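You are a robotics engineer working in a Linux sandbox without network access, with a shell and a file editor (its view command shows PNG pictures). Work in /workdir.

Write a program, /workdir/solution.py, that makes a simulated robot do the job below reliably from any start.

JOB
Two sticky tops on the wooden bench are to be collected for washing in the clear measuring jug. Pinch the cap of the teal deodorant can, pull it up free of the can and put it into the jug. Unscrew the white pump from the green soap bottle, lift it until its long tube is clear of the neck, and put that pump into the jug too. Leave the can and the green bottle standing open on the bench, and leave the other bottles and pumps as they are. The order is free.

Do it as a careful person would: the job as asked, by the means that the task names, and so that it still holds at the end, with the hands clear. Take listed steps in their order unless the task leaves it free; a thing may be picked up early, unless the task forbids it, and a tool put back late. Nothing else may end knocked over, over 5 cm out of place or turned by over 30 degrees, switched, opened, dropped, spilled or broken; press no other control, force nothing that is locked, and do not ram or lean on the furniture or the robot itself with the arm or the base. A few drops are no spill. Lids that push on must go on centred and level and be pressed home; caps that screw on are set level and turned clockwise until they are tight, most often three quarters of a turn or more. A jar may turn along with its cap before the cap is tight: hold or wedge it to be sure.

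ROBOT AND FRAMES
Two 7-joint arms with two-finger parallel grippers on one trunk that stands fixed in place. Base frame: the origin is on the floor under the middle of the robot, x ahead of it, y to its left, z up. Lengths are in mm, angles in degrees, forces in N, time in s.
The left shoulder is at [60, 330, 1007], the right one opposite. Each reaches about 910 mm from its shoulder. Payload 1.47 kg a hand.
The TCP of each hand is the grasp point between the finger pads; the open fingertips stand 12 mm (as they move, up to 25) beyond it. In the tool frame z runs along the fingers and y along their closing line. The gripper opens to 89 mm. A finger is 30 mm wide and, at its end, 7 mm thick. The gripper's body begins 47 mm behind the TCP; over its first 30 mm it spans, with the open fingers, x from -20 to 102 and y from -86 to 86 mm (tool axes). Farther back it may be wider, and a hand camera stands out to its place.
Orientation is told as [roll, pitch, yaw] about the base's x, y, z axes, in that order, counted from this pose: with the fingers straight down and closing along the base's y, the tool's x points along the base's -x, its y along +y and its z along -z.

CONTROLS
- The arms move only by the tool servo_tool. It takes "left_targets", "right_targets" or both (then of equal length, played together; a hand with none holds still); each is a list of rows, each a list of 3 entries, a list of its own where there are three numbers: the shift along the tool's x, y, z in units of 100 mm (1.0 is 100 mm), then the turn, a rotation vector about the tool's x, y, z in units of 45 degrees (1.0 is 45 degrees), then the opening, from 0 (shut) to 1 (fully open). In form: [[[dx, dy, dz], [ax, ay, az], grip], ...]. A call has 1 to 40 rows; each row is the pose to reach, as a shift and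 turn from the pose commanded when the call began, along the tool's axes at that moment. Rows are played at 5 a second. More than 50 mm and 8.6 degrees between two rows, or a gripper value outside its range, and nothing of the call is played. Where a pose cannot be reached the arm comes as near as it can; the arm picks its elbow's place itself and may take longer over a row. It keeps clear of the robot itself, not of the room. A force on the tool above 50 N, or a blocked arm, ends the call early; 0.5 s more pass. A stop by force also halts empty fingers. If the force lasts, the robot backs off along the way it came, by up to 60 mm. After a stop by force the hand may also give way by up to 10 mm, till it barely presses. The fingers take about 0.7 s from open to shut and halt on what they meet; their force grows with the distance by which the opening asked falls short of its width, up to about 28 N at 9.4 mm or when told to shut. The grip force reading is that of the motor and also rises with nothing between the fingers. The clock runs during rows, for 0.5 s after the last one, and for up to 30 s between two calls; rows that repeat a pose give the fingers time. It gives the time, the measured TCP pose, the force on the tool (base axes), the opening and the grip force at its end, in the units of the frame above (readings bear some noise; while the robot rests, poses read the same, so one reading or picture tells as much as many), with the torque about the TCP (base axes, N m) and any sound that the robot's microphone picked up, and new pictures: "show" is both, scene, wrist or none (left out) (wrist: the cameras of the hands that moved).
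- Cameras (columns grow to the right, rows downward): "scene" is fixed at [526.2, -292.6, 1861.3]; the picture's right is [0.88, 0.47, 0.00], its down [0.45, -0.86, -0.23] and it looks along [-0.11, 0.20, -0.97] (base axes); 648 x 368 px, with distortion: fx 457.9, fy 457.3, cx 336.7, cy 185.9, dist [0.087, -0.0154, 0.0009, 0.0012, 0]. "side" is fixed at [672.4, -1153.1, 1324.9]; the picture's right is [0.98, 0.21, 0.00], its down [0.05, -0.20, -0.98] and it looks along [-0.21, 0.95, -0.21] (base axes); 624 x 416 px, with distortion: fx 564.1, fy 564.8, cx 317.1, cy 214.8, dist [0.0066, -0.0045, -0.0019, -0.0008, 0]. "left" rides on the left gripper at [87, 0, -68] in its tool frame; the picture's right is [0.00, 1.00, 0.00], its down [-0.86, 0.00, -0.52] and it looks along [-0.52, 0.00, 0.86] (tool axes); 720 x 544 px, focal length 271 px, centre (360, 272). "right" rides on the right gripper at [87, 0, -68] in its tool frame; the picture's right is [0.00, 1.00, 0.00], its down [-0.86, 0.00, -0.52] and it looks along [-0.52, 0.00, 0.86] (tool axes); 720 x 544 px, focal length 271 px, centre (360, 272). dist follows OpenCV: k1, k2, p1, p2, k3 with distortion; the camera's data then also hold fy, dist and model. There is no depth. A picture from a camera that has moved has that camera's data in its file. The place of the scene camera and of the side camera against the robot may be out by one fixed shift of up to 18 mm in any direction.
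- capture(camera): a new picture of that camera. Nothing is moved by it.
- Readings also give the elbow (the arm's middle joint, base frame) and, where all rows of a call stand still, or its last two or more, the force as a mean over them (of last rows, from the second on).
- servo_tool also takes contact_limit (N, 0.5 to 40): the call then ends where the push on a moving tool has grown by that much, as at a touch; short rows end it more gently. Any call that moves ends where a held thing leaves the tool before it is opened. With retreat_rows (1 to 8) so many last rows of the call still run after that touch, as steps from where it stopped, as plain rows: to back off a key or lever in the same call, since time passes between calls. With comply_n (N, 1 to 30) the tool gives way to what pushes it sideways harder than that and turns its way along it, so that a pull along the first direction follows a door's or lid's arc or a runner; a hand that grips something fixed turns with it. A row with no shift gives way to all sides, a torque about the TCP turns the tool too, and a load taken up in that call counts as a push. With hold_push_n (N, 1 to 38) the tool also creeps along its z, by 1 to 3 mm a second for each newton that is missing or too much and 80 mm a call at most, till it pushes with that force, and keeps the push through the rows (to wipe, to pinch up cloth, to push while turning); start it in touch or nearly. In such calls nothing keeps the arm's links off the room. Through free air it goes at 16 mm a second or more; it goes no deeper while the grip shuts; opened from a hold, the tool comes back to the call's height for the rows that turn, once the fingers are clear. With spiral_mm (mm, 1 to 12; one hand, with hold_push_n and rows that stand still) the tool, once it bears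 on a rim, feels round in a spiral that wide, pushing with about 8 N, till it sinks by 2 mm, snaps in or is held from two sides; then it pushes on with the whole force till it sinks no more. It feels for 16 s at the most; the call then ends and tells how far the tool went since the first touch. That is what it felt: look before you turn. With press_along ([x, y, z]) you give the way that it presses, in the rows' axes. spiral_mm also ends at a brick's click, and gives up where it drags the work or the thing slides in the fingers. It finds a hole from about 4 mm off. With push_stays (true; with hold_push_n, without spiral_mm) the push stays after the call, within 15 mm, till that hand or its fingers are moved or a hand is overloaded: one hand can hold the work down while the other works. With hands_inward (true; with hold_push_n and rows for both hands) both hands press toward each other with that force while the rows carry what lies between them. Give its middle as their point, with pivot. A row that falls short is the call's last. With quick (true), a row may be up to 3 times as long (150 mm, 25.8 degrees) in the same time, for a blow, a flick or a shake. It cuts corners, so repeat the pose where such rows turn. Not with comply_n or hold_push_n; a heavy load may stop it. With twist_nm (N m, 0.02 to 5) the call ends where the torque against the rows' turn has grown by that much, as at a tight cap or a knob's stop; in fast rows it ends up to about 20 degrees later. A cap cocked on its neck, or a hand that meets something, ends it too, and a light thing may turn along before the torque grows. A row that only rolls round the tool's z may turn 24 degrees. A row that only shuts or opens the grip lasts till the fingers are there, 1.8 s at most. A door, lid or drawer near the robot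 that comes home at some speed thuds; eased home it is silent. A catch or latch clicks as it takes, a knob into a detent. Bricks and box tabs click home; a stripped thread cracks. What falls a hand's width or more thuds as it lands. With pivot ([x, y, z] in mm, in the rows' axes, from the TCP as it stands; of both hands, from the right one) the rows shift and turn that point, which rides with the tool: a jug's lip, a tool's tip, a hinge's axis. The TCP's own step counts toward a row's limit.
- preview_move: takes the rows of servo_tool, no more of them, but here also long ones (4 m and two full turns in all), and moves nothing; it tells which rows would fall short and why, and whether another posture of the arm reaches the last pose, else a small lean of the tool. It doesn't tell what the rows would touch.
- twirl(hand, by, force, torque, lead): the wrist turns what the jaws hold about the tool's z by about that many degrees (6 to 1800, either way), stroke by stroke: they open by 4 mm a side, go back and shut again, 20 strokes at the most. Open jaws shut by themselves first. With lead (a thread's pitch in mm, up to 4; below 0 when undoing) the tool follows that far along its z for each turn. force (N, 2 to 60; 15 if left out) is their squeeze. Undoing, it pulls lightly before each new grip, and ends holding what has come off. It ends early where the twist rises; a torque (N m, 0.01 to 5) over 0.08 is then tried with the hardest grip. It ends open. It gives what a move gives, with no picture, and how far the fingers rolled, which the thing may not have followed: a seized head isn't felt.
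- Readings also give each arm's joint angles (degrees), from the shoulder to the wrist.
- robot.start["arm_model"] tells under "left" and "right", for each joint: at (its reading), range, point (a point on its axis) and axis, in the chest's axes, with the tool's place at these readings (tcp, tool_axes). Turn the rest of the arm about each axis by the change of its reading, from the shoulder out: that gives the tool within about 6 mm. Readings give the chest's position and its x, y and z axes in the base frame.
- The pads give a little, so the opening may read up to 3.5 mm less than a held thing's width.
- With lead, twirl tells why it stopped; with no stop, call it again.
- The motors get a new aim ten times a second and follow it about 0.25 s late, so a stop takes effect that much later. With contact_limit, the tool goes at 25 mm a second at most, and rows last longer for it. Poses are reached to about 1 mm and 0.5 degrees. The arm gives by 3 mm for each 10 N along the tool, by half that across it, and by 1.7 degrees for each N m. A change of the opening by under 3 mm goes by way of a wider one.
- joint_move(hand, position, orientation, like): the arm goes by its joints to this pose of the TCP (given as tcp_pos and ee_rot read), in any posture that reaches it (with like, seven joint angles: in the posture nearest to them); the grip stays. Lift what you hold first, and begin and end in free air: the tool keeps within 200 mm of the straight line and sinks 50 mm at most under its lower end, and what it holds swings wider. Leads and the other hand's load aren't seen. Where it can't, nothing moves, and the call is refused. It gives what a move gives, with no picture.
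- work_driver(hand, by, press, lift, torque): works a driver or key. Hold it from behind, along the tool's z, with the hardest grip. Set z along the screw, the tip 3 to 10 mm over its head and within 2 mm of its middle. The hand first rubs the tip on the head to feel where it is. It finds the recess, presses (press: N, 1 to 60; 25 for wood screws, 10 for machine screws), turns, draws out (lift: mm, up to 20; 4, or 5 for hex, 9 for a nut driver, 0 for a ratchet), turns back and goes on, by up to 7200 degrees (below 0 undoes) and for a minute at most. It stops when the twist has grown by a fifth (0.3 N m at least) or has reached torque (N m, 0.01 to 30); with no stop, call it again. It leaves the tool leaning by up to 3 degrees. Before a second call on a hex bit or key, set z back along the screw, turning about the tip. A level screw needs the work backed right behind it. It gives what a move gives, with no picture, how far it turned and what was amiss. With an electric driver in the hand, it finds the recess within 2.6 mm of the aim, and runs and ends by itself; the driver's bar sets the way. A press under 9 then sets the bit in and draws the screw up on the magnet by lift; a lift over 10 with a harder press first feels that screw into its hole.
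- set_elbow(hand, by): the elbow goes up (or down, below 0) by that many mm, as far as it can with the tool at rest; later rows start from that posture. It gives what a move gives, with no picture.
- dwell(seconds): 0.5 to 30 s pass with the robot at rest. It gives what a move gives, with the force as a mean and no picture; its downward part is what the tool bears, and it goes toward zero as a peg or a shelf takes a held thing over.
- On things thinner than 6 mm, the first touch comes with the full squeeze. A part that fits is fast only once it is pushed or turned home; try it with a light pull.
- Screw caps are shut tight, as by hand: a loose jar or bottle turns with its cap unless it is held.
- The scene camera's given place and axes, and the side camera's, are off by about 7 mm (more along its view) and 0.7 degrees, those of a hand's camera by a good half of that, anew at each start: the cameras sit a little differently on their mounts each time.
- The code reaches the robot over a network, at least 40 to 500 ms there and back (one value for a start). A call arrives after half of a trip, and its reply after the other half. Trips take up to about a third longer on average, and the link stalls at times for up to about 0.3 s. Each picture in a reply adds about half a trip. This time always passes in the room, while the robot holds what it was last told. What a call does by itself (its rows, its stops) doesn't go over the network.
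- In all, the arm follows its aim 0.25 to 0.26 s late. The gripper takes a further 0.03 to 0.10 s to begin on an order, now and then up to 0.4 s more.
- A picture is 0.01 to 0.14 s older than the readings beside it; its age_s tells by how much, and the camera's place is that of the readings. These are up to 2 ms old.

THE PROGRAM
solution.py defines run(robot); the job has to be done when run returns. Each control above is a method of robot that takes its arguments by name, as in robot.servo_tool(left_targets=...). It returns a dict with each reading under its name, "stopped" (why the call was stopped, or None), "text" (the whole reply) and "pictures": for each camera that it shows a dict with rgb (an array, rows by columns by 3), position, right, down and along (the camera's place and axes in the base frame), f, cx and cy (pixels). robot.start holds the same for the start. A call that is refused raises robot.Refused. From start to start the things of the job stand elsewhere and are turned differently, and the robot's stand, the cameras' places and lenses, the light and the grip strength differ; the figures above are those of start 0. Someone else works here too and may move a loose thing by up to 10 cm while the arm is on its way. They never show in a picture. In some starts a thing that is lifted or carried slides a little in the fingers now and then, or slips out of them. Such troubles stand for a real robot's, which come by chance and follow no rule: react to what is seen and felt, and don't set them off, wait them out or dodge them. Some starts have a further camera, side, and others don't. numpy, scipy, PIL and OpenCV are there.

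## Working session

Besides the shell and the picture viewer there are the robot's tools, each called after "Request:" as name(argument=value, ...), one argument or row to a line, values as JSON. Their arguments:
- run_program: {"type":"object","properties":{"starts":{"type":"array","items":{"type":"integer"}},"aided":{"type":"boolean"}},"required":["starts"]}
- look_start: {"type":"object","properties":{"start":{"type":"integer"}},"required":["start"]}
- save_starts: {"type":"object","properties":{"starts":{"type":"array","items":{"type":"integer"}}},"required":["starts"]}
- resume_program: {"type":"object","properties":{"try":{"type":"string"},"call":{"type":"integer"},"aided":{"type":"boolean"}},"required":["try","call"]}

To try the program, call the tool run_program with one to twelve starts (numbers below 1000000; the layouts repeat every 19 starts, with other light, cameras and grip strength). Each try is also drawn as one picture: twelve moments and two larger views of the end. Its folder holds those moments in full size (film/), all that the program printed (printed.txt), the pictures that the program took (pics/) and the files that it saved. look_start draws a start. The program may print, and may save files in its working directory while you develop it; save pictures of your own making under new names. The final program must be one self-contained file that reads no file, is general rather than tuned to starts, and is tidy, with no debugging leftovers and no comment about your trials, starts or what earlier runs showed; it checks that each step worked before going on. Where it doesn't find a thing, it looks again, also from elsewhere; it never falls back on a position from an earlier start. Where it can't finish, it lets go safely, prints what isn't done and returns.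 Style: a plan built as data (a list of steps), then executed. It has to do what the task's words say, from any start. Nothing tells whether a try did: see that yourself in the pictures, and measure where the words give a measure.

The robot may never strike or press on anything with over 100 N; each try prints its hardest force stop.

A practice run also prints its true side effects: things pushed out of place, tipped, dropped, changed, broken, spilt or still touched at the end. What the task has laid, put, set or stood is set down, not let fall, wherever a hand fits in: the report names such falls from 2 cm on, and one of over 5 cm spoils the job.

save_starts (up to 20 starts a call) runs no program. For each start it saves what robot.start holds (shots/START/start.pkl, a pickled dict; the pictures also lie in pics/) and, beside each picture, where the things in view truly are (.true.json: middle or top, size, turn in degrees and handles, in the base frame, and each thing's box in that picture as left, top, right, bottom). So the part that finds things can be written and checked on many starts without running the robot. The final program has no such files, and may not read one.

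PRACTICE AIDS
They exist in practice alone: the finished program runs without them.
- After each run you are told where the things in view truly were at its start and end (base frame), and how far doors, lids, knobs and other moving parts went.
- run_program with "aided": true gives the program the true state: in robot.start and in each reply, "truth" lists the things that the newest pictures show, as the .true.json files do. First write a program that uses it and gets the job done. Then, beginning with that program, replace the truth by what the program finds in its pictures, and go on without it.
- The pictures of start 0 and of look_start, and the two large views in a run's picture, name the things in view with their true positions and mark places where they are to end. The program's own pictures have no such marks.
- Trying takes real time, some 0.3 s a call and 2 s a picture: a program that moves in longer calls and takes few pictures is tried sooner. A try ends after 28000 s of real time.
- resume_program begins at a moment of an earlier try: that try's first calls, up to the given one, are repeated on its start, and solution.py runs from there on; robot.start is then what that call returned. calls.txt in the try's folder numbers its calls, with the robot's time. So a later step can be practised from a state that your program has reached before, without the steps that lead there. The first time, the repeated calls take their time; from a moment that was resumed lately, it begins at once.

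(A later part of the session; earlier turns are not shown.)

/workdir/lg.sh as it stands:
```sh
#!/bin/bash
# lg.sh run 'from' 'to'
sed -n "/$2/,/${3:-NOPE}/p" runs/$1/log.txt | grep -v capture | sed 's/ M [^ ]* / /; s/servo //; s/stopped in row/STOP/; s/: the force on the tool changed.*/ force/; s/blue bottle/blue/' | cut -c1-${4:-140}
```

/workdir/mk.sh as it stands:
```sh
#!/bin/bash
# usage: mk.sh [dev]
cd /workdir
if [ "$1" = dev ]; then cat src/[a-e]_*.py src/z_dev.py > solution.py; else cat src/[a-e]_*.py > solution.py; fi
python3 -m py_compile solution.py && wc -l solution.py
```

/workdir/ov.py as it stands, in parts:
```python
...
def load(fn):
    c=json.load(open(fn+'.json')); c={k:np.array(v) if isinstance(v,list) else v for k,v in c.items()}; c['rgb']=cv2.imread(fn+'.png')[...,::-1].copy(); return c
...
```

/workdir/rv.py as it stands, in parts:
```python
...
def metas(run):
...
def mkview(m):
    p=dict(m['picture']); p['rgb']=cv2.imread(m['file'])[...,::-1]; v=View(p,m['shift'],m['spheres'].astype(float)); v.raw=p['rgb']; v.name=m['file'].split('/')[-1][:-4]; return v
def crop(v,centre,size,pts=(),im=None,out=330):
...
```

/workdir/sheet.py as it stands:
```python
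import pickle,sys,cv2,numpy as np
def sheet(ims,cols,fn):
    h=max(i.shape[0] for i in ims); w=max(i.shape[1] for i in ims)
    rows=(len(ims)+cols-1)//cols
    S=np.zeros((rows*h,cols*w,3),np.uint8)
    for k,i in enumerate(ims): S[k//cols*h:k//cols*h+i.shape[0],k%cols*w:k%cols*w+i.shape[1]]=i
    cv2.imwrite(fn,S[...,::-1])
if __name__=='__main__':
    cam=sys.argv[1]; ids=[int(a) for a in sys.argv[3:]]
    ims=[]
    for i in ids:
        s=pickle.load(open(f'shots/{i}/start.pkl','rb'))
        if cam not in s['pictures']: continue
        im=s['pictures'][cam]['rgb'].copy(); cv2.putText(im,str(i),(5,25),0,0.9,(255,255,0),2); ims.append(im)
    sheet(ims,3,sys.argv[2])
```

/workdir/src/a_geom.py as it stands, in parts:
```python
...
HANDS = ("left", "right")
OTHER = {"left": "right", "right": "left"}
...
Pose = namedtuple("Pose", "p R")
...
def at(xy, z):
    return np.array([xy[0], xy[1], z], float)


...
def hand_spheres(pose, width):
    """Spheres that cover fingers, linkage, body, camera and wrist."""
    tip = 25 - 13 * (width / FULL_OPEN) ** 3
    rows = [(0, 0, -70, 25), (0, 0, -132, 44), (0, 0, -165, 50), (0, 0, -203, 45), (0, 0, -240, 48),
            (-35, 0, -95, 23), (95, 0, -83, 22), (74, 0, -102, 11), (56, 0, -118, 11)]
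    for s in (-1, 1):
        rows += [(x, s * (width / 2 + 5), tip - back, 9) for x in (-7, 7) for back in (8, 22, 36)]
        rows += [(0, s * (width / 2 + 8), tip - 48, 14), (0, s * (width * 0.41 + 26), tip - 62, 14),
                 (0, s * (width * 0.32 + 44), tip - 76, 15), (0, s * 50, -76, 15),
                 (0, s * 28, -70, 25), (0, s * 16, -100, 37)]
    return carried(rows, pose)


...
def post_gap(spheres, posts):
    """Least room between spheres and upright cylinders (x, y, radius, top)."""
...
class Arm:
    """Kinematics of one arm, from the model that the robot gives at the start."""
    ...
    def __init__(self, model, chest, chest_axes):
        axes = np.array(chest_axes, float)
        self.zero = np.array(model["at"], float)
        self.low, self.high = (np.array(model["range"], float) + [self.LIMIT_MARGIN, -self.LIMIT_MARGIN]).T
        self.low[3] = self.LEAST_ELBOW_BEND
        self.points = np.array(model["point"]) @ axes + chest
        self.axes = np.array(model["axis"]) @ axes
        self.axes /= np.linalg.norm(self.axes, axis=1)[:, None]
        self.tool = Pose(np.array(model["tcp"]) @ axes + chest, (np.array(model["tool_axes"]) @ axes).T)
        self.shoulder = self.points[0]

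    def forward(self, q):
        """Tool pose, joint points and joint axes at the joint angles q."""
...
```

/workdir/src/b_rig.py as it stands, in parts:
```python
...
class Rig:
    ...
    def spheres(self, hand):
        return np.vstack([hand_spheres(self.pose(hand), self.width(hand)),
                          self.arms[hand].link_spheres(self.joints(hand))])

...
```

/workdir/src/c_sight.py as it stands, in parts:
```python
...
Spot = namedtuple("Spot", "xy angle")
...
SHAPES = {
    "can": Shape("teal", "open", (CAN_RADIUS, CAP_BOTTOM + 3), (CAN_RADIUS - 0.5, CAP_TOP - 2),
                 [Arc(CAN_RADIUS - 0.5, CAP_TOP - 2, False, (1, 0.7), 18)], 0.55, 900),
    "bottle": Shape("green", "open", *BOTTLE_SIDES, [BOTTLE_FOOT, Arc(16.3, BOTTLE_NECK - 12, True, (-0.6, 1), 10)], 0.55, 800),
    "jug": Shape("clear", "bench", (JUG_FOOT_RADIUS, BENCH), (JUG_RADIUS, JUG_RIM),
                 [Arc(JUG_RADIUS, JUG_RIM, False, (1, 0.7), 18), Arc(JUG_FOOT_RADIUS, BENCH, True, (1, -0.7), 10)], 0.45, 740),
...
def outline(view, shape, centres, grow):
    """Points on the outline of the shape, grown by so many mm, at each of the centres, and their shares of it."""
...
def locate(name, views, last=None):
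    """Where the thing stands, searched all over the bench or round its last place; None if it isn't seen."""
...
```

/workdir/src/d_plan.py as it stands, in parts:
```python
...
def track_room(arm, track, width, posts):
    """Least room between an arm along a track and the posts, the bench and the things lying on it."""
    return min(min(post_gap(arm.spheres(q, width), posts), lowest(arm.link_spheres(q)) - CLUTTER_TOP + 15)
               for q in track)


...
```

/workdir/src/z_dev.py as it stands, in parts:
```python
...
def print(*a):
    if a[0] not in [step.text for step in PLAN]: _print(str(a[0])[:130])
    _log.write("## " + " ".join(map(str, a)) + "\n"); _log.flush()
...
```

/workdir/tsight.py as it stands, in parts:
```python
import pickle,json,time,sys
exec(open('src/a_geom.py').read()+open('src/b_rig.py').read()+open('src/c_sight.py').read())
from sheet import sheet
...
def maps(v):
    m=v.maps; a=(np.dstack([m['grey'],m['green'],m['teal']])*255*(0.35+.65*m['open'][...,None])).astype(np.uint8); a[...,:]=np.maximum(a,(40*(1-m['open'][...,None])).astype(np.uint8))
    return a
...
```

View /workdir/runs/009_start11/film/07_88s.png

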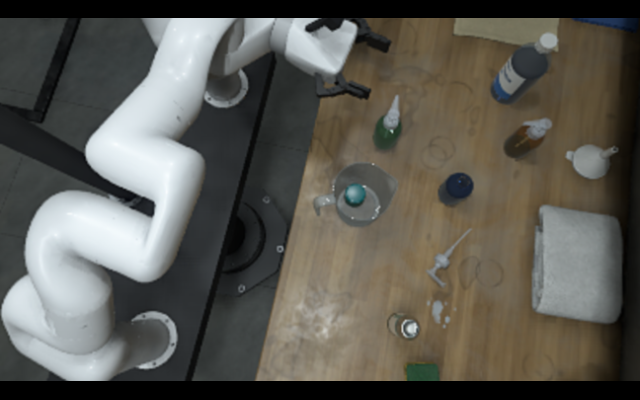

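```bash
cd /workdir && ./lg.sh 009_start1000 '## hold the bottle' '' 200 | tail -14; cat tplan.py; cat > /tmp/a.py <<'E'
import pickle,re,glob
exec(open('rv.py').read())
S=pickle.load(open('shots/0/start.pkl','rb'))
arms={h:Arm(S['arm_model'][h],np.array(S['chest position']),S['chest axes']) for h in HANDS}
print(arms['left'].points)
for f in sorted(glob.glob('runs/00[789]*/log.txt')):
    best=(1e9,)
    for l in open(f):
        m=re.match(r'\d+ t\d+ \w+ (\w) p (\S+) .* q (\S+) \|',l)
        if not m: continue
        h='left' if m[1]=='l' else 'right'; q=np.array(m[3].split(','),float)
        sp=arms[h].spheres(q,89); o=arms[OTHER[h]].shoulder
        g=post_gap(sp,[(o[0],o[1],0,o[2])])
        if g<best[0]: best=(round(g),h,m[2])
    print(f,best)
E
python3 /tmp/a.py
```

```text
76 t120 joint r p 369.6,-460.5,1270.5 r -0,-22,55 F 0.1,-0.4,0.1 w 88.9 q -40,-18,-1,87,24,111,93 | 1,1,0 w 88.9 
## find the green bottle and the jug
      SEEN bottle 502.2,230.9 87; jug 495.9,75.0 -117; blue 679.2,126.1 -180 cap 492,94
## make room to hold the bottle
## hold the bottle
79 t124 joint r p 440.9,231.2,1134.4 r 0,86,-180 F -0.5,-0.4,-0.9 w 88.9 q 70,24,5,90,-94,76,114 | 0,-1,-1 w 88.9 
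      SEEN bottle 500.8,229.5 87; jug 497.2,71.6 -117; blue 675.0,129.6 -180 cap 492,94
82 t126 r p 437.6,230.5,1076.0 r -0,86,180 F 0.3,0.1,-0.3 w 88.9 q 71,27,5,94,-96,77,121 | 0,-0,-0 w 88.9 
      SEEN bottle 500.9,230.2 87; jug 496.5,71.7 -117; blue 673.7,130.2 -180 cap 492,94
85 t128 r p 437.8,230.6,1063.3 r -1,86,179 F -1.0,-0.1,0.4 w 88.9 q 71,28,5,95,-97,77,123 | 0,0,-0 w 88.9 
## Setback: the right hand was stopped on its way (fell short).
86 t130 r p 443.1,229.6,1133.6 r -1,86,179 F 0.5,-0.4,0.7 w 88.9 q 70,24,6,91,-95,76,114 | -0,-0,1 w 88.9 
87 t133 joint r p 369.8,-460.0,1270.6 r -0,-22,55 F 0.6,0.6,0.4 w 88.9 q -39,-18,-1,86,23,111,93 | 0,1,-1 w 88.9 
## {'cap': 'in the jug', 'pump': 'on'}
import pickle,json,time,sys,glob
for f in sorted(glob.glob('src/[a-e]_*.py')): exec(open(f).read())
np.set_printoptions(precision=0,suppress=True,linewidth=200)
def truth(i):
    T={}
    for c in('scene','left','right'):
        for o in json.load(open(f'shots/{i}/pics/000_{c}.true.json'))['things']: T.setdefault(o['name'],o)
    J=T['measuring jug']; b=np.array(T['soap bottle']['centre'][:2])
    return {'can':Spot(np.array(T['deodorant can']['centre'][:2]),0),'bottle':Spot(b,90),'jug':Spot(np.array(J['centre'][:2])-14.6*heading(J['yaw'])[:2],J['yaw']),'blue bottle':Spot(b+[170,-100],0)}
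s=pickle.load(open('shots/0/start.pkl','rb'))
arms={h:Arm(s['arm_model'][h],np.array(s['chest position']),s['chest axes']) for h in HANDS}
def show(h):
    if h is None: return 'None'
    z=h.grasp.R[:,2]; t=h.take.grasp.R
    return f'{h.holder} az {bearing(z):.0f} z {h.grasp.p[2]:.0f} room {h.room:.0f} top x {bearing(t[:,0]):.0f} dip {np.degrees(np.arcsin(min(1,-t[2,2]))):.0f}'
if __name__=='__main__':
  for h in HANDS:
    for (x,y,z),az,dip in LOOKOUTS: print(h,arms[h].postures(Pose(np.array([x,SIDE[h]*y,z],float),facing(SIDE[h]*az,dip))))
  for i in range(19):
    T=truth(i); out=[]
    for item in (CAP,PUMP):
        t=time.time(); P=[p for n,sp in T.items() if n!=item.body for p in posts_of(n,sp)]
        out.append(show(best_hold(arms,item,T[item.body],P))+f' {time.time()-t:.1f}s')
    print(i,' | '.join(out))
[[  59.9  330.  1006.9]
 [  59.9  330.  1006.9]
 [  -1.1  380.  1289.1]
 [  36.2  345.8 1303.2]
 [ 249.5  148.  1499.9]
 [ 249.5  148.  1499.9]
 [ 305.4   96.5 1402.9]]
runs/007_start0/log.txt (143, 'right', '450.5,145.4,910.0')
runs/007_start1/log.txt (172, 'right', '496.9,148.1,910.3')
runs/007_start2/log.txt (254, 'left', '356.4,-193.1,1011.4')
runs/008_start17/log.txt (200, 'right', '493.3,140.4,910.4')
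runs/008_start2/log.txt (256, 'left', '356.6,-194.0,1011.3')
runs/008_start3/log.txt (122, 'right', '440.3,192.3,910.0')
runs/008_start4/log.txt (278, 'left', '396.1,-202.5,970.1')
runs/008_start5/log.txt (259, 'right', '448.7,200.5,910.0')
runs/008_start6/log.txt (171, 'right', '528.0,230.7,909.8')
runs/008_start7/log.txt (273, 'left', '385.6,-217.6,1010.7')
runs/008_start8/log.txt (254, 'right', '448.0,160.2,910.1')
runs/009_start10/log.txt (156, 'right', '443.4,181.3,911.7')
runs/009_start1000/log.txt (114, 'right', '440.9,239.6,1065.0')
runs/009_start11/log.txt (120, 'right', '442.3,242.5,1060.9')
runs/009_start12/log.txt (118, 'right', '443.6,234.7,1036.1')
runs/009_start13/log.txt (125, 'right', '442.6,191.1,910.4')
runs/009_start14/log.txt (123, 'right', '441.0,190.7,908.3')
runs/009_start15/log.txt (257, 'right', '446.1,157.7,908.9')
runs/009_start16/log.txt (161, 'right', '441.4,220.3,909.8')
runs/009_start18/log.txt (292, 'right', '443.7,110.7,909.3')
runs/009_start2001/log.txt (205, 'right', '522.0,227.2,1135.7')
runs/009_start3002/log.txt (137, 'right', '447.2,148.4,911.2')
runs/009_start9/log.txt (292, 'left', '390.1,-151.5,970.3')
```

```bash
cd /workdir && cat tviews.py; cat > /tmp/a.py <<'E'
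exec(open('rv.py').read())
M=metas('009_start2001'); ims=[]
for m in M:
    if m['n'] in (69,70,72,73):
        v=mkview(m); xy=locate('bottle',[v],Spot(np.array([581.,211]),90)); print(m['n'],v.name,xy,v.position)
        P=[outline(v,SHAPES['bottle'],np.array([[581.,211]]),0)[0]]+([outline(v,SHAPES['bottle'],xy[None],0)[0]] if xy is not None else [])
        ims+= [crop(v,at([581,211],900),110,P),crop(v,at([581,211],900),110,P,v.maps['green']*.6+.4*v.maps['open'])]
cv2.imwrite('v/a.png',np.vstack([np.hstack(ims[:4]),np.hstack(ims[4:])])[...,::-1])
E
python3 /tmp/a.py
```

```text
from rv import *
from tplan import truth
for run in sys.argv[2:]:
    st=int(run.split('start')[1]); T=truth(st%19); M=metas(run); print(run)
    for m in M:
        v=mkview(m); out=[]
        for n in sys.argv[1].split(','):
            if not in_sight(n,[v],T[n]): continue
            s=locate(n,[v],T[n]); s=None if s is None else Spot(s,DIRECTIONS[np.argmax(pointing([v],POINTERS[n],s))] if n in POINTERS else 0); d=np.linalg.norm(at(T[n].xy,950)-v.position); fit,seen=outline_fit(v,SHAPES[n],T[n].xy[None],7.)
            out.append(f"{n} d{d:.0f} s{seen[0]:.1f} f{fit[0]/seen[0]:.2f} "+('None' if s is None else f"{s.xy-T[n].xy} {wrap(s.angle-T[n].angle):.0f}"))
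        if out: print('  ',v.name,' | '.join(out))
69 089_left [579.6 206. ] [ 316.6  545.2 1298. ]
70 090_right [597.3 206.7] [ 464.   258.1 1230.5]
72 093_left [579.6 206.7] [ 316.4  545.4 1298. ]
73 094_right [587.4 223. ] [ 307.5 -550.4 1302.9]
```

View /workdir/v/a.png

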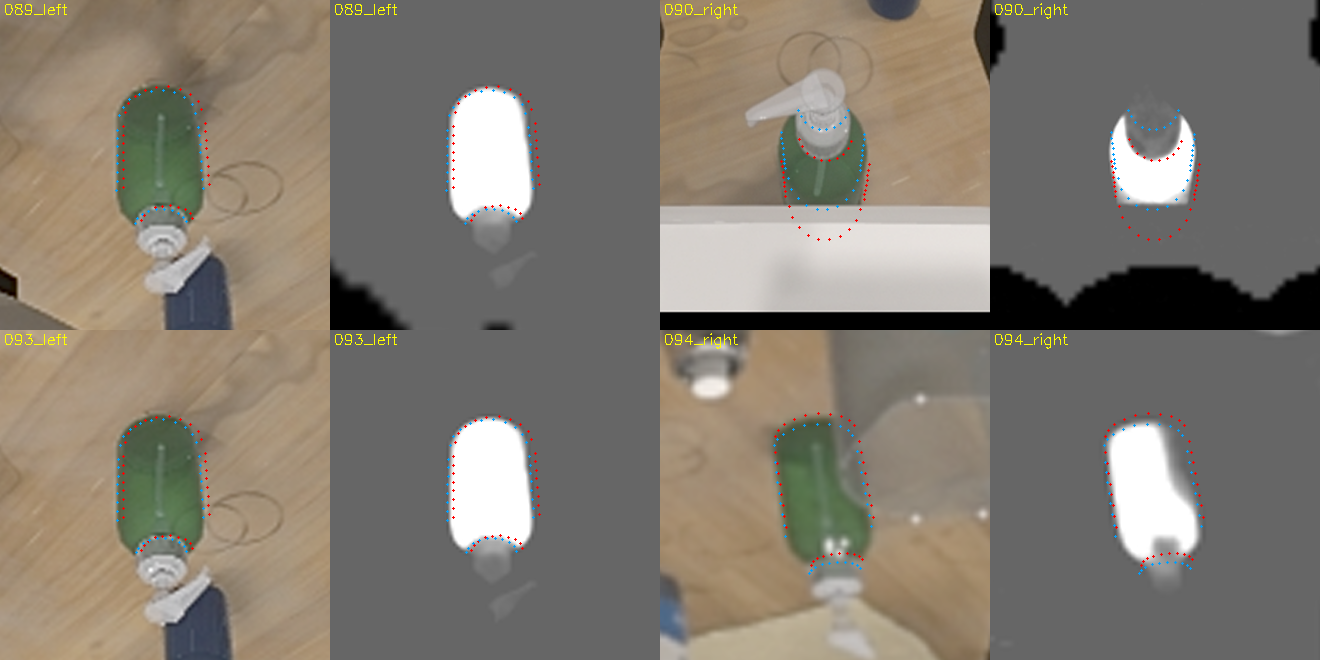

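```bash
cd /workdir && cat > /tmp/a.py <<'E'
exec(open('rv.py').read())
ims=[]
for run in ['009_start2001','009_start3002','009_start1000','009_start9','009_start10','009_start11','009_start12','009_start13']:
    M=metas(run)
    for m in M[:2]:
        v=mkview(m); im=v.raw.copy().astype(float); im[...,0]=im[...,0]*(0.5+0.5*v.maps['open']); im=im[384:].astype(np.uint8).copy()
        for r in range(400,544,20): cv2.putText(im,str(r),(0,r-384+4),0,.35,(255,255,0),1); cv2.line(im,(25,r-384),(35,r-384),(255,255,0))
        ims.append(im)
cv2.imwrite('v/a.png',np.hstack([np.vstack(ims[:8]),np.vstack(ims[8:])])[...,::-1])
E
python3 /tmp/a.py
```

```text
(no output)
```

View /workdir/v/a.png

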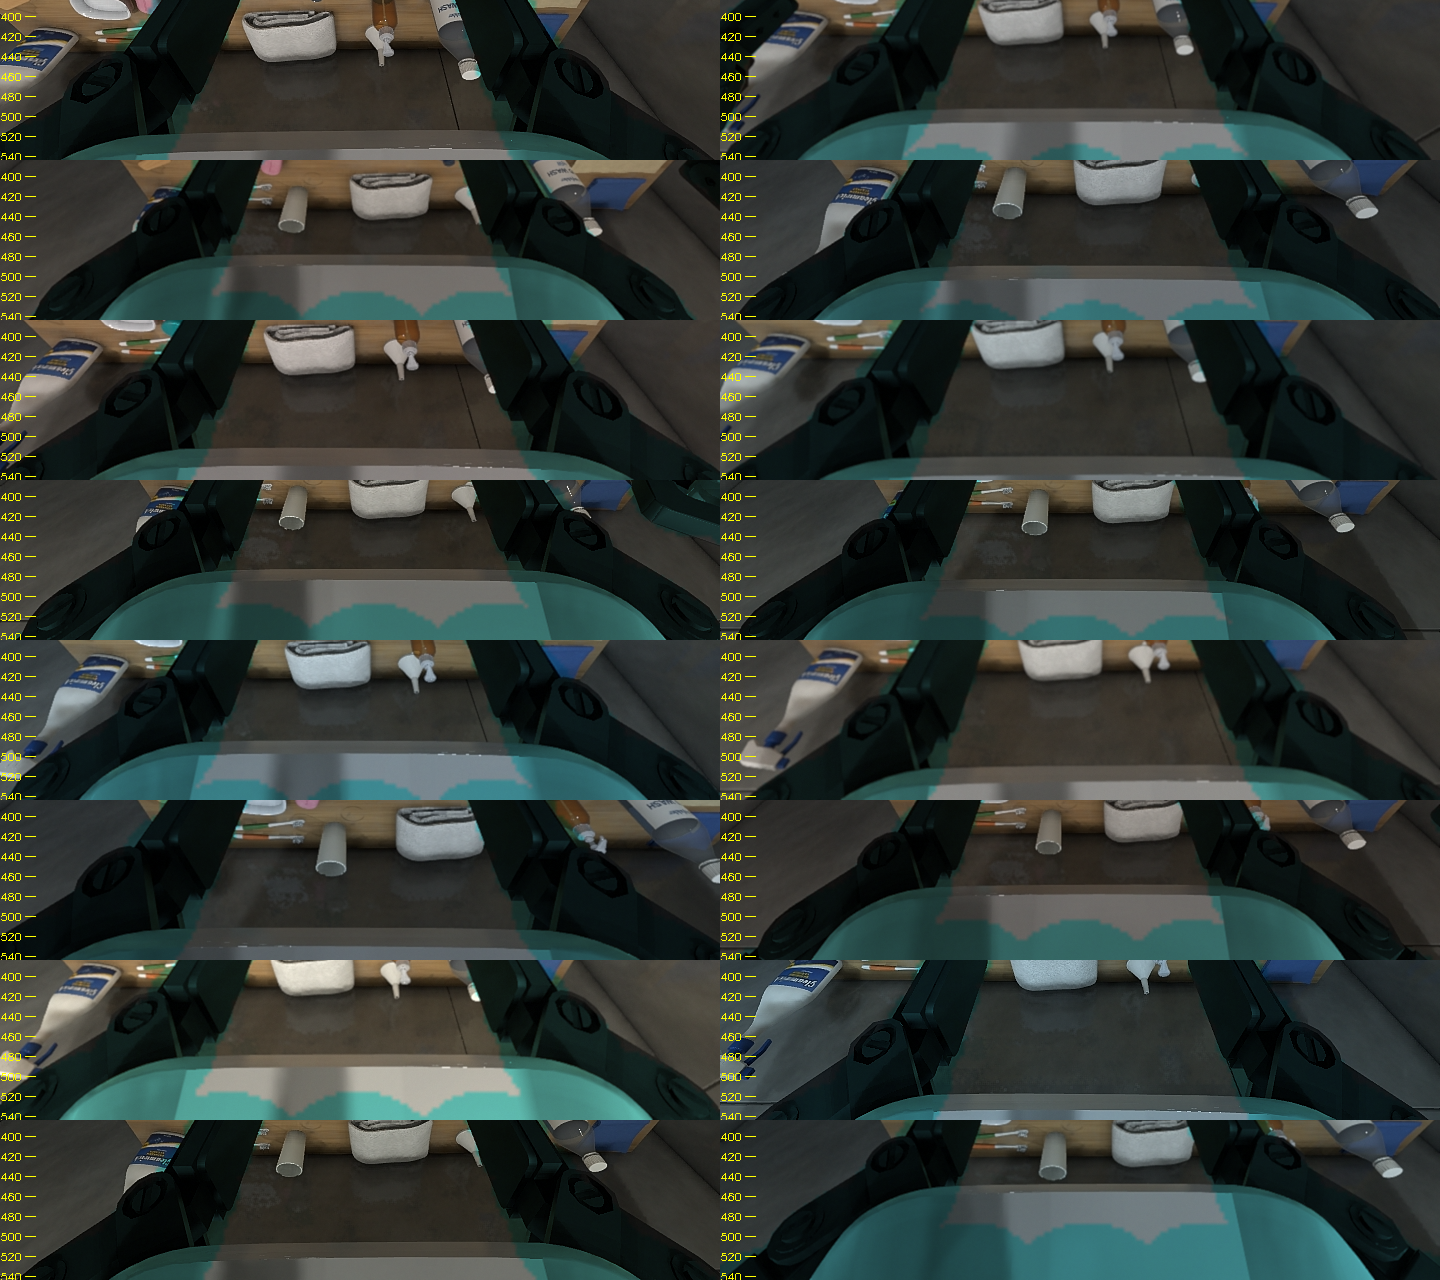

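```bash
cd /workdir && python3 - <<'E'
import re
p='src/a_geom.py'; s=open(p).read()
s=s.replace("""            (-35, 0, -95, 23), (95, 0, -83, 22), (74, 0, -102, 11), (56, 0, -118, 11)]
""","""            (-35, 0, -95, 23), (95, 0, -83, 22), (74, 0, -102, 11), (56, 0, -118, 11)]
    rows += [(12, y, -51, 11) for y in range(-30, 31, 12)]
""")
s=s.replace("""        self.shoulder = self.points[0]
""","""        self.shoulder = self.points[0]
        self.other_shoulder = (self.shoulder[0], -self.shoulder[1], 125.0, self.shoulder[2])
""")
open(p,'w').write(s)
p='src/d_plan.py'; s=open(p).read()
s=s.replace('''    """Least room between an arm along a track and the posts, the bench and the things lying on it."""
''','''    """Least room between an arm along a track and the posts, the other shoulder and things lying on the bench."""
    posts = posts + [arm.other_shoulder]
''')
open(p,'w').write(s)
E
python3 tplan.py | tail -19; cat > /tmp/a.py <<'E'
exec(open('rv.py').read())
M=metas('009_start2001'); ims=[]
for m in M:
    if m['n'] in (70,):
        pic=m['picture']; R=np.array([pic['right'],pic['down'],pic['along']]); 
        C=np.array([[0,1,0],[-.855,0,-.519],[-.519,0,.855]]); Rt=R.T@C; p=np.array(pic['position'])-Rt@[87,0,-68]
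        m['spheres']=np.vstack([m['spheres'],hand_spheres(Pose(p,Rt),89)])
        v=mkview(m); print(locate('bottle',[v],Spot(np.array([581.,211]),90)))
E
python3 /tmp/a.py
```

```text
0 right az 70 z 939 room 40 top x -65 dip 42 0.3s | right az -10 z 910 room 27 top x -90 dip 90 0.1s
1 right az 70 z 939 room 43 top x -84 dip 55 0.3s | right az -20 z 910 room 25 top x -90 dip 90 0.1s
2 right az -20 z 939 room 22 top x -31 dip 90 0.4s | right az 30 z 910 room 26 top x -90 dip 90 0.1s
3 right az 90 z 939 room 41 top x -61 dip 42 0.3s | right az 0 z 910 room 25 top x -90 dip 90 0.1s
4 right az 100 z 939 room 41 top x -53 dip 42 0.3s | right az 30 z 910 room 24 top x -90 dip 90 0.2s
5 right az 90 z 928 room 45 top x -76 dip 42 0.3s | right az 30 z 910 room 26 top x -90 dip 90 0.2s
6 right az 80 z 939 room 43 top x -64 dip 70 0.2s | None 0.2s
7 right az 70 z 939 room 38 top x -79 dip 70 0.2s | right az 10 z 910 room 27 top x -90 dip 90 0.1s
8 right az 80 z 939 room 40 top x -59 dip 42 0.3s | right az 30 z 910 room 24 top x -90 dip 90 0.2s
9 right az 100 z 939 room 19 top x -46 dip 70 0.2s | right az 30 z 910 room 24 top x -90 dip 90 0.1s
10 right az 80 z 939 room 44 top x -69 dip 70 0.2s | right az 0 z 910 room 25 top x -90 dip 90 0.1s
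11 right az 90 z 939 room 43 top x -63 dip 55 0.2s | right az 10 z 910 room 18 top x -90 dip 90 0.2s
12 right az 90 z 928 room 45 top x -77 dip 55 0.3s | right az 10 z 910 room 19 top x -90 dip 90 0.2s
13 right az 70 z 939 room 43 top x -83 dip 55 0.3s | right az 0 z 910 room 12 top x -90 dip 90 0.2s
14 right az 100 z 928 room 44 top x -65 dip 42 0.2s | right az 0 z 910 room 21 top x -90 dip 90 0.2s
15 right az 90 z 928 room 45 top x -75 dip 42 0.3s | right az 10 z 910 room 27 top x -90 dip 90 0.1s
16 right az 80 z 939 room 44 top x -72 dip 70 0.3s | right az 10 z 910 room 26 top x -90 dip 90 0.1s
17 None 1.1s | right az -10 z 910 room 27 top x -90 dip 90 0.1s
18 right az 50 z 939 room 24 top x -76 dip 70 0.3s | right az 10 z 910 room 27 top x -90 dip 90 0.1s
[583.2 212.4]
```

```bash
cd /workdir && ./mk.sh dev
```

```text
1220 solution.py
```

Request:
run_program(
  starts=[100,101,102,103,104,105,106,107,108,109,110,111],
)

```text
start 100: the program ran to its end; ended at 306 s after 204 calls; force stops 0; side effects: none; picture: runs/010_start100/film.png
truly, at the start (base frame, mm): deodorant can middle [528.0, -364.0, 927.0], turned -40.0 degrees; lid middle [528.0, -364.0, 994.0], turned -40.0 degrees; measuring jug middle [527.0, -128.0, 922.0], turned 22.0 degrees; soap bottle middle [500.0, 230.0, 906.0], turned 90.0 degrees; soap pump middle [500.0, 230.0, 915.0], turned 90.0 degrees; soap pump head middle [500.0, 237.0, 990.0], slid to -0.0 (shut 0.0, open 12.0)
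truly, at the end (base frame, mm): deodorant can middle [524.0, -363.0, 927.0], turned -40.0 degrees; lid middle [514.0, -111.0, 875.0], turned -59.0 degrees; measuring jug middle [527.0, -128.0, 922.0], turned 22.0 degrees; soap bottle middle [501.0, 231.0, 906.0], turned 108.0 degrees; soap pump middle [513.0, -143.0, 899.0], turned 146.0 degrees; bottle cap middle [760.0, 410.0, 1048.0], turned -100.0 degrees
truly, parts that move: soap pump head slides from 0 (shut) to 12 (open) mm: -0 at the start, -0 to -0 on the way, -0 at the end; second drawer chest drawer slides from 0 (shut) to 575 (open) mm: 0 at the start, 0 to 0 on the way, 0 at the end; cleaning cupboard drawer slides from 0 (shut) to 575 (open) mm: 0 at the start, 0 to 0 on the way, 0 at the end; pump sleeve turns from 0 (shut) to 360 (open) degrees: -0 at the start, -2.1 to 104.3 on the way, 104.3 at the end; pump sleeve turns from 0 (shut) to 360 (open) degrees: 104.3 at the start, 104.3 to 104.3 on the way, 104.3 at the end; pump sleeve turns from 0 (shut) to 360 (open) degrees: -0 at the start, -0 to -0 on the way, -0 at the end; pump sleeve turns from 0 (shut) to 360 (open) degrees: 104.3 at the start, 104.3 to 104.3 on the way, 104.3 at the end; pump sleeve turns from 0 (shut) to 360 (open) degrees: 0 at the start, 0 to 0 on the way, 0 at the end
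{'cap': 'in the jug', 'pump': 'in the jug'}

start 101: the program ran to its end; ended at 282 s after 140 calls; force stops 0; side effects: none; picture: runs/010_start101/film.png
truly, at the start (base frame, mm): deodorant can middle [510.0, -109.0, 927.0], turned 72.0 degrees; lid middle [510.0, -109.0, 994.0], turned 72.0 degrees; measuring jug middle [443.0, 51.0, 922.0], turned 93.0 degrees; soap bottle middle [550.0, 180.0, 906.0], turned 90.0 degrees; soap pump middle [550.0, 180.0, 915.0], turned 90.0 degrees; soap pump head middle [550.0, 187.0, 990.0], slid to -0.0 (shut 0.0, open 12.0)
truly, at the end (base frame, mm): deodorant can middle [509.0, -108.0, 927.0], turned 72.0 degrees; lid middle [429.0, 53.0, 875.0], turned 93.0 degrees; measuring jug middle [443.0, 51.0, 922.0], turned 93.0 degrees; soap bottle middle [564.0, 192.0, 906.0], turned 88.0 degrees; soap pump middle [445.0, 29.0, 896.0], turned -92.0 degrees
truly, parts that move: soap pump head slides from 0 (shut) to 12 (open) mm: -0 at the start, -0 to -0 on the way, -0 at the end; top drawer chest drawer slides from 0 (shut) to 575 (open) mm: 0 at the start, 0 to 0 on the way, 0 at the end; pump sleeve turns from 0 (shut) to 360 (open) degrees: 0 at the start, 0 to 0 on the way, 0 at the end; cleaning cupboard drawer slides from 0 (shut) to 575 (open) mm: 0 at the start, 0 to 0 on the way, 0 at the end
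{'cap': 'in the jug', 'pump': 'in the jug'}

start 102: the program ran to its end; ended at 197 s after 126 calls; force stops 0; side effects: none; picture: runs/010_start102/film.png
truly, at the start (base frame, mm): deodorant can middle [390.0, -227.0, 927.0], turned 27.0 degrees; lid middle [390.0, -227.0, 994.0], turned 27.0 degrees; measuring jug middle [430.0, -87.0, 922.0], turned 160.0 degrees; soap bottle middle [500.0, 130.0, 906.0], turned 90.0 degrees; soap pump middle [500.0, 130.0, 915.0], turned 90.0 degrees; soap pump head middle [500.0, 137.0, 990.0], slid to -0.0 (shut 0.0, open 12.0); soap bottle middle [670.0, 30.0, 906.0], turned -90.0 degrees
truly, at the end (base frame, mm): deodorant can middle [388.0, -225.0, 927.0], turned 27.0 degrees; lid middle [446.0, -74.0, 875.0], turned 8.0 degrees; measuring jug middle [430.0, -87.0, 922.0], turned 160.0 degrees; soap bottle middle [501.0, 128.0, 906.0], turned 87.0 degrees; soap pump middle [442.0, -99.0, 897.0], turned -89.0 degrees
truly, parts that move: soap pump head slides from 0 (shut) to 12 (open) mm: -0 at the start, -0 to -0 on the way, -0 at the end; pump sleeve turns from 0 (shut) to 360 (open) degrees: 0 at the start, 0 to 0 on the way, 0 at the end; cleaning cupboard drawer slides from 0 (shut) to 575 (open) mm: 0 at the start, 0 to 0 on the way, 0 at the end; pump sleeve turns from 0 (shut) to 360 (open) degrees: -0 at the start, -0 to -0 on the way, -0 at the end; pump sleeve turns from 0 (shut) to 360 (open) degrees: 0 at the start, 0 to 0 on the way, 0 at the end; pump sleeve turns from 0 (shut) to 360 (open) degrees: -0 at the start, -0 to -0 on the way, -0 at the end; pump sleeve turns from 0 (shut) to 360 (open) degrees: 0 at the start, 0 to 0 on the way, 0 at the end; pump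 sleeve turns from 0 (shut) to 360 (open) degrees: 0 at the start, 0 to 0 on the way, 0 at the end
{'cap': 'in the jug', 'pump': 'in the jug'}

start 103: the program ran to its end; ended at 212 s after 132 calls; force stops 0; side effects: none; picture: runs/010_start103/film.png
truly, at the start (base frame, mm): deodorant can middle [721.0, -203.0, 927.0], turned 84.0 degrees; lid middle [721.0, -203.0, 994.0], turned 84.0 degrees; measuring jug middle [546.0, -143.0, 922.0], turned 93.0 degrees; soap bottle middle [500.0, 180.0, 906.0], turned 90.0 degrees; soap pump middle [500.0, 180.0, 915.0], turned 90.0 degrees; soap pump head middle [500.0, 187.0, 990.0], slid to -0.0 (shut 0.0, open 12.0)
truly, at the end (base frame, mm): deodorant can middle [722.0, -203.0, 927.0], turned 84.0 degrees; lid middle [548.0, -138.0, 875.0], turned 56.0 degrees; measuring jug middle [546.0, -143.0, 922.0], turned 93.0 degrees; soap bottle middle [500.0, 181.0, 906.0], turned 90.0 degrees; soap pump middle [549.0, -165.0, 897.0], turned -88.0 degrees
truly, parts that move: soap pump head slides from 0 (shut) to 12 (open) mm: -0 at the start, -0 to -0 on the way, -0 at the end; pump sleeve turns from 0 (shut) to 360 (open) degrees: -0 at the start, -0 to 9.9 on the way, 9.9 at the end; cleaning cupboard drawer slides from 0 (shut) to 575 (open) mm: 0 at the start, 0 to 0 on the way, 0 at the end
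{'cap': 'in the jug', 'pump': 'in the jug'}

start 104: the program ran to its end; ended at 199 s after 127 calls; force stops 0; side effects: none; picture: runs/010_start104/film.png
truly, at the start (base frame, mm): deodorant can middle [522.0, -141.0, 927.0], turned -136.0 degrees; lid middle [522.0, -141.0, 994.0], turned -136.0 degrees; measuring jug middle [387.0, -136.0, 922.0], turned 93.0 degrees; soap bottle middle [500.0, 180.0, 906.0], turned 90.0 degrees; soap pump middle [500.0, 180.0, 915.0], turned 90.0 degrees; soap pump head middle [500.0, 187.0, 990.0], slid to -0.0 (shut 0.0, open 12.0); soap pump head middle [660.0, -110.0, 864.0], slid to -0.0 (shut 0.0, open 12.0); soap pump middle [692.0, -41.0, 866.0], turned -30.0 degrees
truly, at the end (base frame, mm): deodorant can middle [523.0, -141.0, 927.0], turned -137.0 degrees; lid middle [371.0, -136.0, 875.0], turned -146.0 degrees; measuring jug middle [387.0, -136.0, 922.0], turned 93.0 degrees; soap bottle middle [501.0, 178.0, 906.0], turned 89.0 degrees; soap pump middle [388.0, -173.0, 907.0], turned 91.0 degrees; soap pump head middle [389.0, -132.0, 970.0], slid to -0.0 (shut 0.0, open 12.0)
truly, parts that move: soap pump head slides from 0 (shut) to 12 (open) mm: -0 at the start, -0 to -0 on the way, -0 at the end; pump sleeve turns from 0 (shut) to 360 (open) degrees: 0 at the start, 0 to 0 on the way, 0 at the end; pump sleeve turns from 0 (shut) to 360 (open) degrees: 0 at the start, 0 to 0 on the way, 0 at the end; pump sleeve turns from 0 (shut) to 360 (open) degrees: -0 at the start, -0 to -0 on the way, -0 at the end; pump sleeve turns from 0 (shut) to 360 (open) degrees: 0 at the start, 0 to 0 on the way, 0 at the end; pump sleeve turns from 0 (shut) to 360 (open) degrees: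 0 at the start, 0 to 0 on the way, 0 at the end; pump sleeve turns from 0 (shut) to 360 (open) degrees: 0 at the start, 0 to 0 on the way, 0 at the end; pump sleeve turns from 0 (shut) to 360 (open) degrees: 0 at the start, 0 to 0 on the way, 0 at the end
{'cap': 'in the jug', 'pump': 'in the jug'}

start 105: the program ran to its end; ended at 245 s after 149 calls; force stops 0; side effects: none; picture: runs/010_start105/film.png
truly, at the start (base frame, mm): deodorant can middle [484.0, -159.0, 927.0], turned -91.0 degrees; lid middle [484.0, -159.0, 994.0], turned -91.0 degrees; measuring jug middle [503.0, 26.0, 922.0], turned 7.0 degrees; soap bottle middle [500.0, 180.0, 906.0], turned 90.0 degrees; soap pump middle [500.0, 180.0, 915.0], turned 90.0 degrees; soap pump head middle [500.0, 187.0, 990.0], slid to -0.0 (shut 0.0, open 12.0)
truly, at the end (base frame, mm): deodorant can middle [485.0, -159.0, 927.0], turned -92.0 degrees; lid middle [488.0, 43.0, 875.0], turned -112.0 degrees; measuring jug middle [503.0, 26.0, 922.0], turned 7.0 degrees; soap bottle middle [501.0, 183.0, 906.0], turned 91.0 degrees; soap pump middle [491.0, 2.0, 907.0], turned 97.0 degrees
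truly, parts that move: soap pump head slides from 0 (shut) to 12 (open) mm: -0 at the start, -0 to -0 on the way, -0 at the end; pump sleeve turns from 0 (shut) to 360 (open) degrees: 0 at the start, 0 to 0 on the way, 0 at the end; cleaning cupboard drawer slides from 0 (shut) to 575 (open) mm: 0 at the start, 0 to 0 on the way, 0 at the end; pump sleeve turns from 0 (shut) to 360 (open) degrees: 0 at the start, 0 to 0 on the way, 0 at the end; pump sleeve turns from 0 (shut) to 360 (open) degrees: -0 at the start, -0 to -0 on the way, -0 at the end; pump sleeve turns from 0 (shut) to 360 (open) degrees: 0 at the start, 0 to 0 on the way, 0 at the end
{'cap': 'in the jug', 'pump': 'in the jug'}

start 106: the program ran to its end; ended at 217 s after 122 calls; force stops 0; side effects: none; picture: runs/010_start106/film.png
truly, at the start (base frame, mm): deodorant can middle [605.0, -179.0, 927.0], turned 43.0 degrees; lid middle [605.0, -179.0, 994.0], turned 43.0 degrees; measuring jug middle [457.0, 53.0, 922.0], turned -155.0 degrees; soap bottle middle [500.0, 230.0, 906.0], turned 90.0 degrees; soap pump middle [500.0, 230.0, 915.0], turned 90.0 degrees; soap pump head middle [500.0, 237.0, 990.0], slid to -0.0 (shut 0.0, open 12.0)
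truly, at the end (base frame, mm): deodorant can middle [606.0, -179.0, 927.0], turned 43.0 degrees; lid middle [454.0, 75.0, 875.0], turned 57.0 degrees; measuring jug middle [457.0, 53.0, 922.0], turned -155.0 degrees; soap bottle middle [501.0, 229.0, 906.0], turned 88.0 degrees; soap pump middle [469.0, 37.0, 907.0], turned 85.0 degrees; bottle cap middle [760.0, 410.0, 1048.0], turned -100.0 degrees
truly, parts that move: soap pump head slides from 0 (shut) to 12 (open) mm: -0 at the start, -0 to -0 on the way, -0 at the end; pump sleeve turns from 0 (shut) to 360 (open) degrees: -0 at the start, -0 to -0 on the way, 0 at the end; pump sleeve turns from 0 (shut) to 360 (open) degrees: -0 at the start, -0 to -0 on the way, -0 at the end; pump sleeve turns from 0 (shut) to 360 (open) degrees: 0 at the start, 0 to 0 on the way, 0 at the end; pump sleeve turns from 0 (shut) to 360 (open) degrees: -0 at the start, -0 to -0 on the way, 0 at the end; pump sleeve turns from 0 (shut) to 360 (open) degrees: 0 at the start, 0 to 0 on the way, 0 at the end; pump sleeve turns from 0 (shut) to 360 (open) degrees: 0 at the start, 0 to 0 on the way, 0 at the end; pump sleeve turns from 0 (shut) to 360 (open) degrees: 0 at the start, 0 to 0 on the way, 0 at the end
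{'cap': 'in the jug', 'pump': 'in the jug'}

start 107: the program ran to its end; ended at 194 s after 117 calls; force stops 0; side effects: none; picture: runs/010_start107/film.png
truly, at the start (base frame, mm): deodorant can middle [479.0, -315.0, 927.0], turned 106.0 degrees; lid middle [479.0, -315.0, 994.0], turned 106.0 degrees; measuring jug middle [487.0, 58.0, 922.0], turned -120.0 degrees; soap bottle middle [500.0, 230.0, 906.0], turned 90.0 degrees; soap pump middle [500.0, 230.0, 915.0], turned 90.0 degrees; soap pump head middle [500.0, 237.0, 990.0], slid to -0.0 (shut 0.0, open 12.0)
truly, at the end (base frame, mm): deodorant can middle [478.0, -315.0, 927.0], turned 107.0 degrees; lid middle [495.0, 94.0, 875.0], turned 94.0 degrees; measuring jug middle [487.0, 59.0, 922.0], turned -120.0 degrees; soap bottle middle [500.0, 232.0, 906.0], turned 90.0 degrees; soap pump middle [493.0, 65.0, 897.0], turned -90.0 degrees; bottle cap middle [760.0, 410.0, 1048.0], turned -100.0 degrees
truly, parts that move: soap pump head slides from 0 (shut) to 12 (open) mm: -0 at the start, -0 to -0 on the way, -0 at the end; second drawer chest drawer slides from 0 (shut) to 575 (open) mm: 0 at the start, 0 to 0 on the way, 0 at the end; pump sleeve turns from 0 (shut) to 360 (open) degrees: 0 at the start, 0 to 0 on the way, 0 at the end; pump sleeve turns from 0 (shut) to 360 (open) degrees: 0 at the start, 0 to 0 on the way, 0 at the end; pump sleeve turns from 0 (shut) to 360 (open) degrees: -0 at the start, -0 to -0 on the way, -0 at the end; pump sleeve turns from 0 (shut) to 360 (open) degrees: 0 at the start, 0 to 0 on the way, 0 at the end; pump sleeve turns from 0 (shut) to 360 (open) degrees: 0 at the start, 0 to 0 on the way, 0 at the end
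{'cap': 'in the jug', 'pump': 'in the jug'}

start 108: the program ran to its end; ended at 233 s after 134 calls; force stops 0; side effects: none; picture: runs/010_start108/film.png
truly, at the start (base frame, mm): deodorant can middle [420.0, -392.0, 927.0], turned 55.0 degrees; lid middle [420.0, -392.0, 994.0], turned 55.0 degrees; measuring jug middle [477.0, 5.0, 922.0], turned -65.0 degrees; soap bottle middle [500.0, 180.0, 906.0], turned 90.0 degrees; soap pump middle [500.0, 180.0, 915.0], turned 90.0 degrees; soap pump head middle [500.0, 187.0, 990.0], slid to -0.0 (shut 0.0, open 12.0)
truly, at the end (base frame, mm): deodorant can middle [420.0, -392.0, 927.0], turned 55.0 degrees; lid middle [472.0, 39.0, 875.0], turned 50.0 degrees; measuring jug middle [477.0, 5.0, 922.0], turned -65.0 degrees; soap bottle middle [500.0, 180.0, 906.0], turned 90.0 degrees; soap pump middle [472.0, -4.0, 907.0], turned 96.0 degrees
truly, parts that move: soap pump head slides from 0 (shut) to 12 (open) mm: -0 at the start, -0 to -0 on the way, -0 at the end; second drawer chest drawer slides from 0 (shut) to 575 (open) mm: 0 at the start, 0 to 0 on the way, 0 at the end; pump sleeve turns from 0 (shut) to 360 (open) degrees: 0 at the start, 0 to 0 on the way, 0 at the end; pump sleeve turns from 0 (shut) to 360 (open) degrees: -0 at the start, -0 to -0 on the way, -0 at the end; pump sleeve turns from 0 (shut) to 360 (open) degrees: -0 at the start, -0 to -0 on the way, 0 at the end
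{'cap': 'in the jug', 'pump': 'in the jug'}

start 109: the program ran to its end; ended at 204 s after 125 calls; force stops 0; side effects: none; picture: runs/010_start109/film.png
truly, at the start (base frame, mm): deodorant can middle [582.0, -186.0, 927.0], turned 29.0 degrees; lid middle [582.0, -186.0, 994.0], turned 29.0 degrees; measuring jug middle [414.0, -8.0, 922.0], turned 121.0 degrees; soap bottle middle [500.0, 180.0, 906.0], turned 90.0 degrees; soap pump middle [500.0, 180.0, 915.0], turned 90.0 degrees; soap pump head middle [500.0, 187.0, 990.0], slid to -0.0 (shut 0.0, open 12.0)
truly, at the end (base frame, mm): deodorant can middle [582.0, -186.0, 927.0], turned 29.0 degrees; lid middle [437.0, -34.0, 878.0], turned 45.0 degrees; measuring jug middle [413.0, -7.0, 922.0], turned 121.0 degrees; soap bottle middle [501.0, 178.0, 906.0], turned 89.0 degrees; soap pump middle [415.0, -14.0, 897.0], turned 85.0 degrees
truly, parts that move: soap pump head slides from 0 (shut) to 12 (open) mm: -0 at the start, -0 to -0 on the way, -0 at the end; second drawer chest drawer slides from 0 (shut) to 575 (open) mm: 0 at the start, 0 to 0 on the way, 0 at the end; pump sleeve turns from 0 (shut) to 360 (open) degrees: 0 at the start, 0 to 0 on the way, 0 at the end
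{'cap': 'in the jug', 'pump': 'in the jug'}

start 110: the program ran to its end; ended at 219 s after 122 calls; force stops 0; side effects: none; picture: runs/010_start110/film.png
truly, at the start (base frame, mm): deodorant can middle [550.0, -366.0, 927.0], turned 7.0 degrees; lid middle [550.0, -366.0, 994.0], turned 7.0 degrees; measuring jug middle [398.0, -50.0, 922.0], turned 171.0 degrees; soap bottle middle [500.0, 180.0, 906.0], turned 90.0 degrees; soap pump middle [500.0, 180.0, 915.0], turned 90.0 degrees; soap pump head middle [500.0, 187.0, 990.0], slid to -0.0 (shut 0.0, open 12.0); soap bottle middle [670.0, 80.0, 906.0], turned -90.0 degrees
truly, at the end (base frame, mm): deodorant can middle [548.0, -365.0, 927.0], turned 9.0 degrees; lid middle [413.0, -73.0, 878.0], turned 2.0 degrees; measuring jug middle [398.0, -50.0, 922.0], turned 171.0 degrees; soap bottle middle [500.0, 180.0, 906.0], turned 90.0 degrees; soap pump middle [410.0, -44.0, 898.0], turned 95.0 degrees
truly, parts that move: soap pump head slides from 0 (shut) to 12 (open) mm: -0 at the start, -0 to -0 on the way, -0 at the end; second drawer chest drawer slides from 0 (shut) to 575 (open) mm: 0 at the start, 0 to 0 on the way, 0 at the end; pump sleeve turns from 0 (shut) to 360 (open) degrees: 0 at the start, 0 to 0 on the way, 0 at the end
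{'cap': 'in the jug', 'pump': 'in the jug'}

start 111: the program ran to its end; ended at 203 s after 127 calls; force stops 0; side effects: none; picture: runs/010_start111/film.png
truly, at the start (base frame, mm): deodorant can middle [479.0, -197.0, 927.0], turned -155.0 degrees; lid middle [479.0, -197.0, 994.0], turned -155.0 degrees; measuring jug middle [398.0, 39.0, 922.0], turned 8.0 degrees; soap bottle middle [500.0, 230.0, 906.0], turned 90.0 degrees; soap pump middle [500.0, 230.0, 915.0], turned 90.0 degrees; soap pump head middle [500.0, 237.0, 990.0], slid to -0.0 (shut 0.0, open 12.0)
truly, at the end (base frame, mm): deodorant can middle [478.0, -196.0, 927.0], turned -154.0 degrees; lid middle [382.0, 57.0, 875.0], turned -169.0 degrees; measuring jug middle [398.0, 39.0, 922.0], turned 8.0 degrees; soap bottle middle [500.0, 231.0, 906.0], turned 90.0 degrees; soap pump middle [387.0, 15.0, 907.0], turned 87.0 degrees
truly, parts that move: soap pump head slides from 0 (shut) to 12 (open) mm: -0 at the start, -0 to -0 on the way, -0 at the end; second drawer chest drawer slides from 0 (shut) to 575 (open) mm: 0 at the start, 0 to 0 on the way, 0 at the end; pump sleeve turns from 0 (shut) to 360 (open) degrees: 0 at the start, 0 to 0 on the way, 0 at the end; pump sleeve turns from 0 (shut) to 360 (open) degrees: -0 at the start, -0 to -0 on the way, 0 at the end; pump sleeve turns from 0 (shut) to 360 (open) degrees: 0 at the start, 0 to 0 on the way, 0 at the end; pump sleeve turns from 0 (shut) to 360 (open) degrees: 0 at the start, 0 to 0 on the way, 0 at the end; pump sleeve turns from 0 (shut) to 360 (open) degrees: -0 at the start, -0 to -0 on the way, -0 at the end; pump sleeve turns from 0 (shut) to 360 (open) degrees: -0 at the start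, -0 to -0 on the way, -0 at the end
{'cap': 'in the jug', 'pump': 'in the jug'}
```

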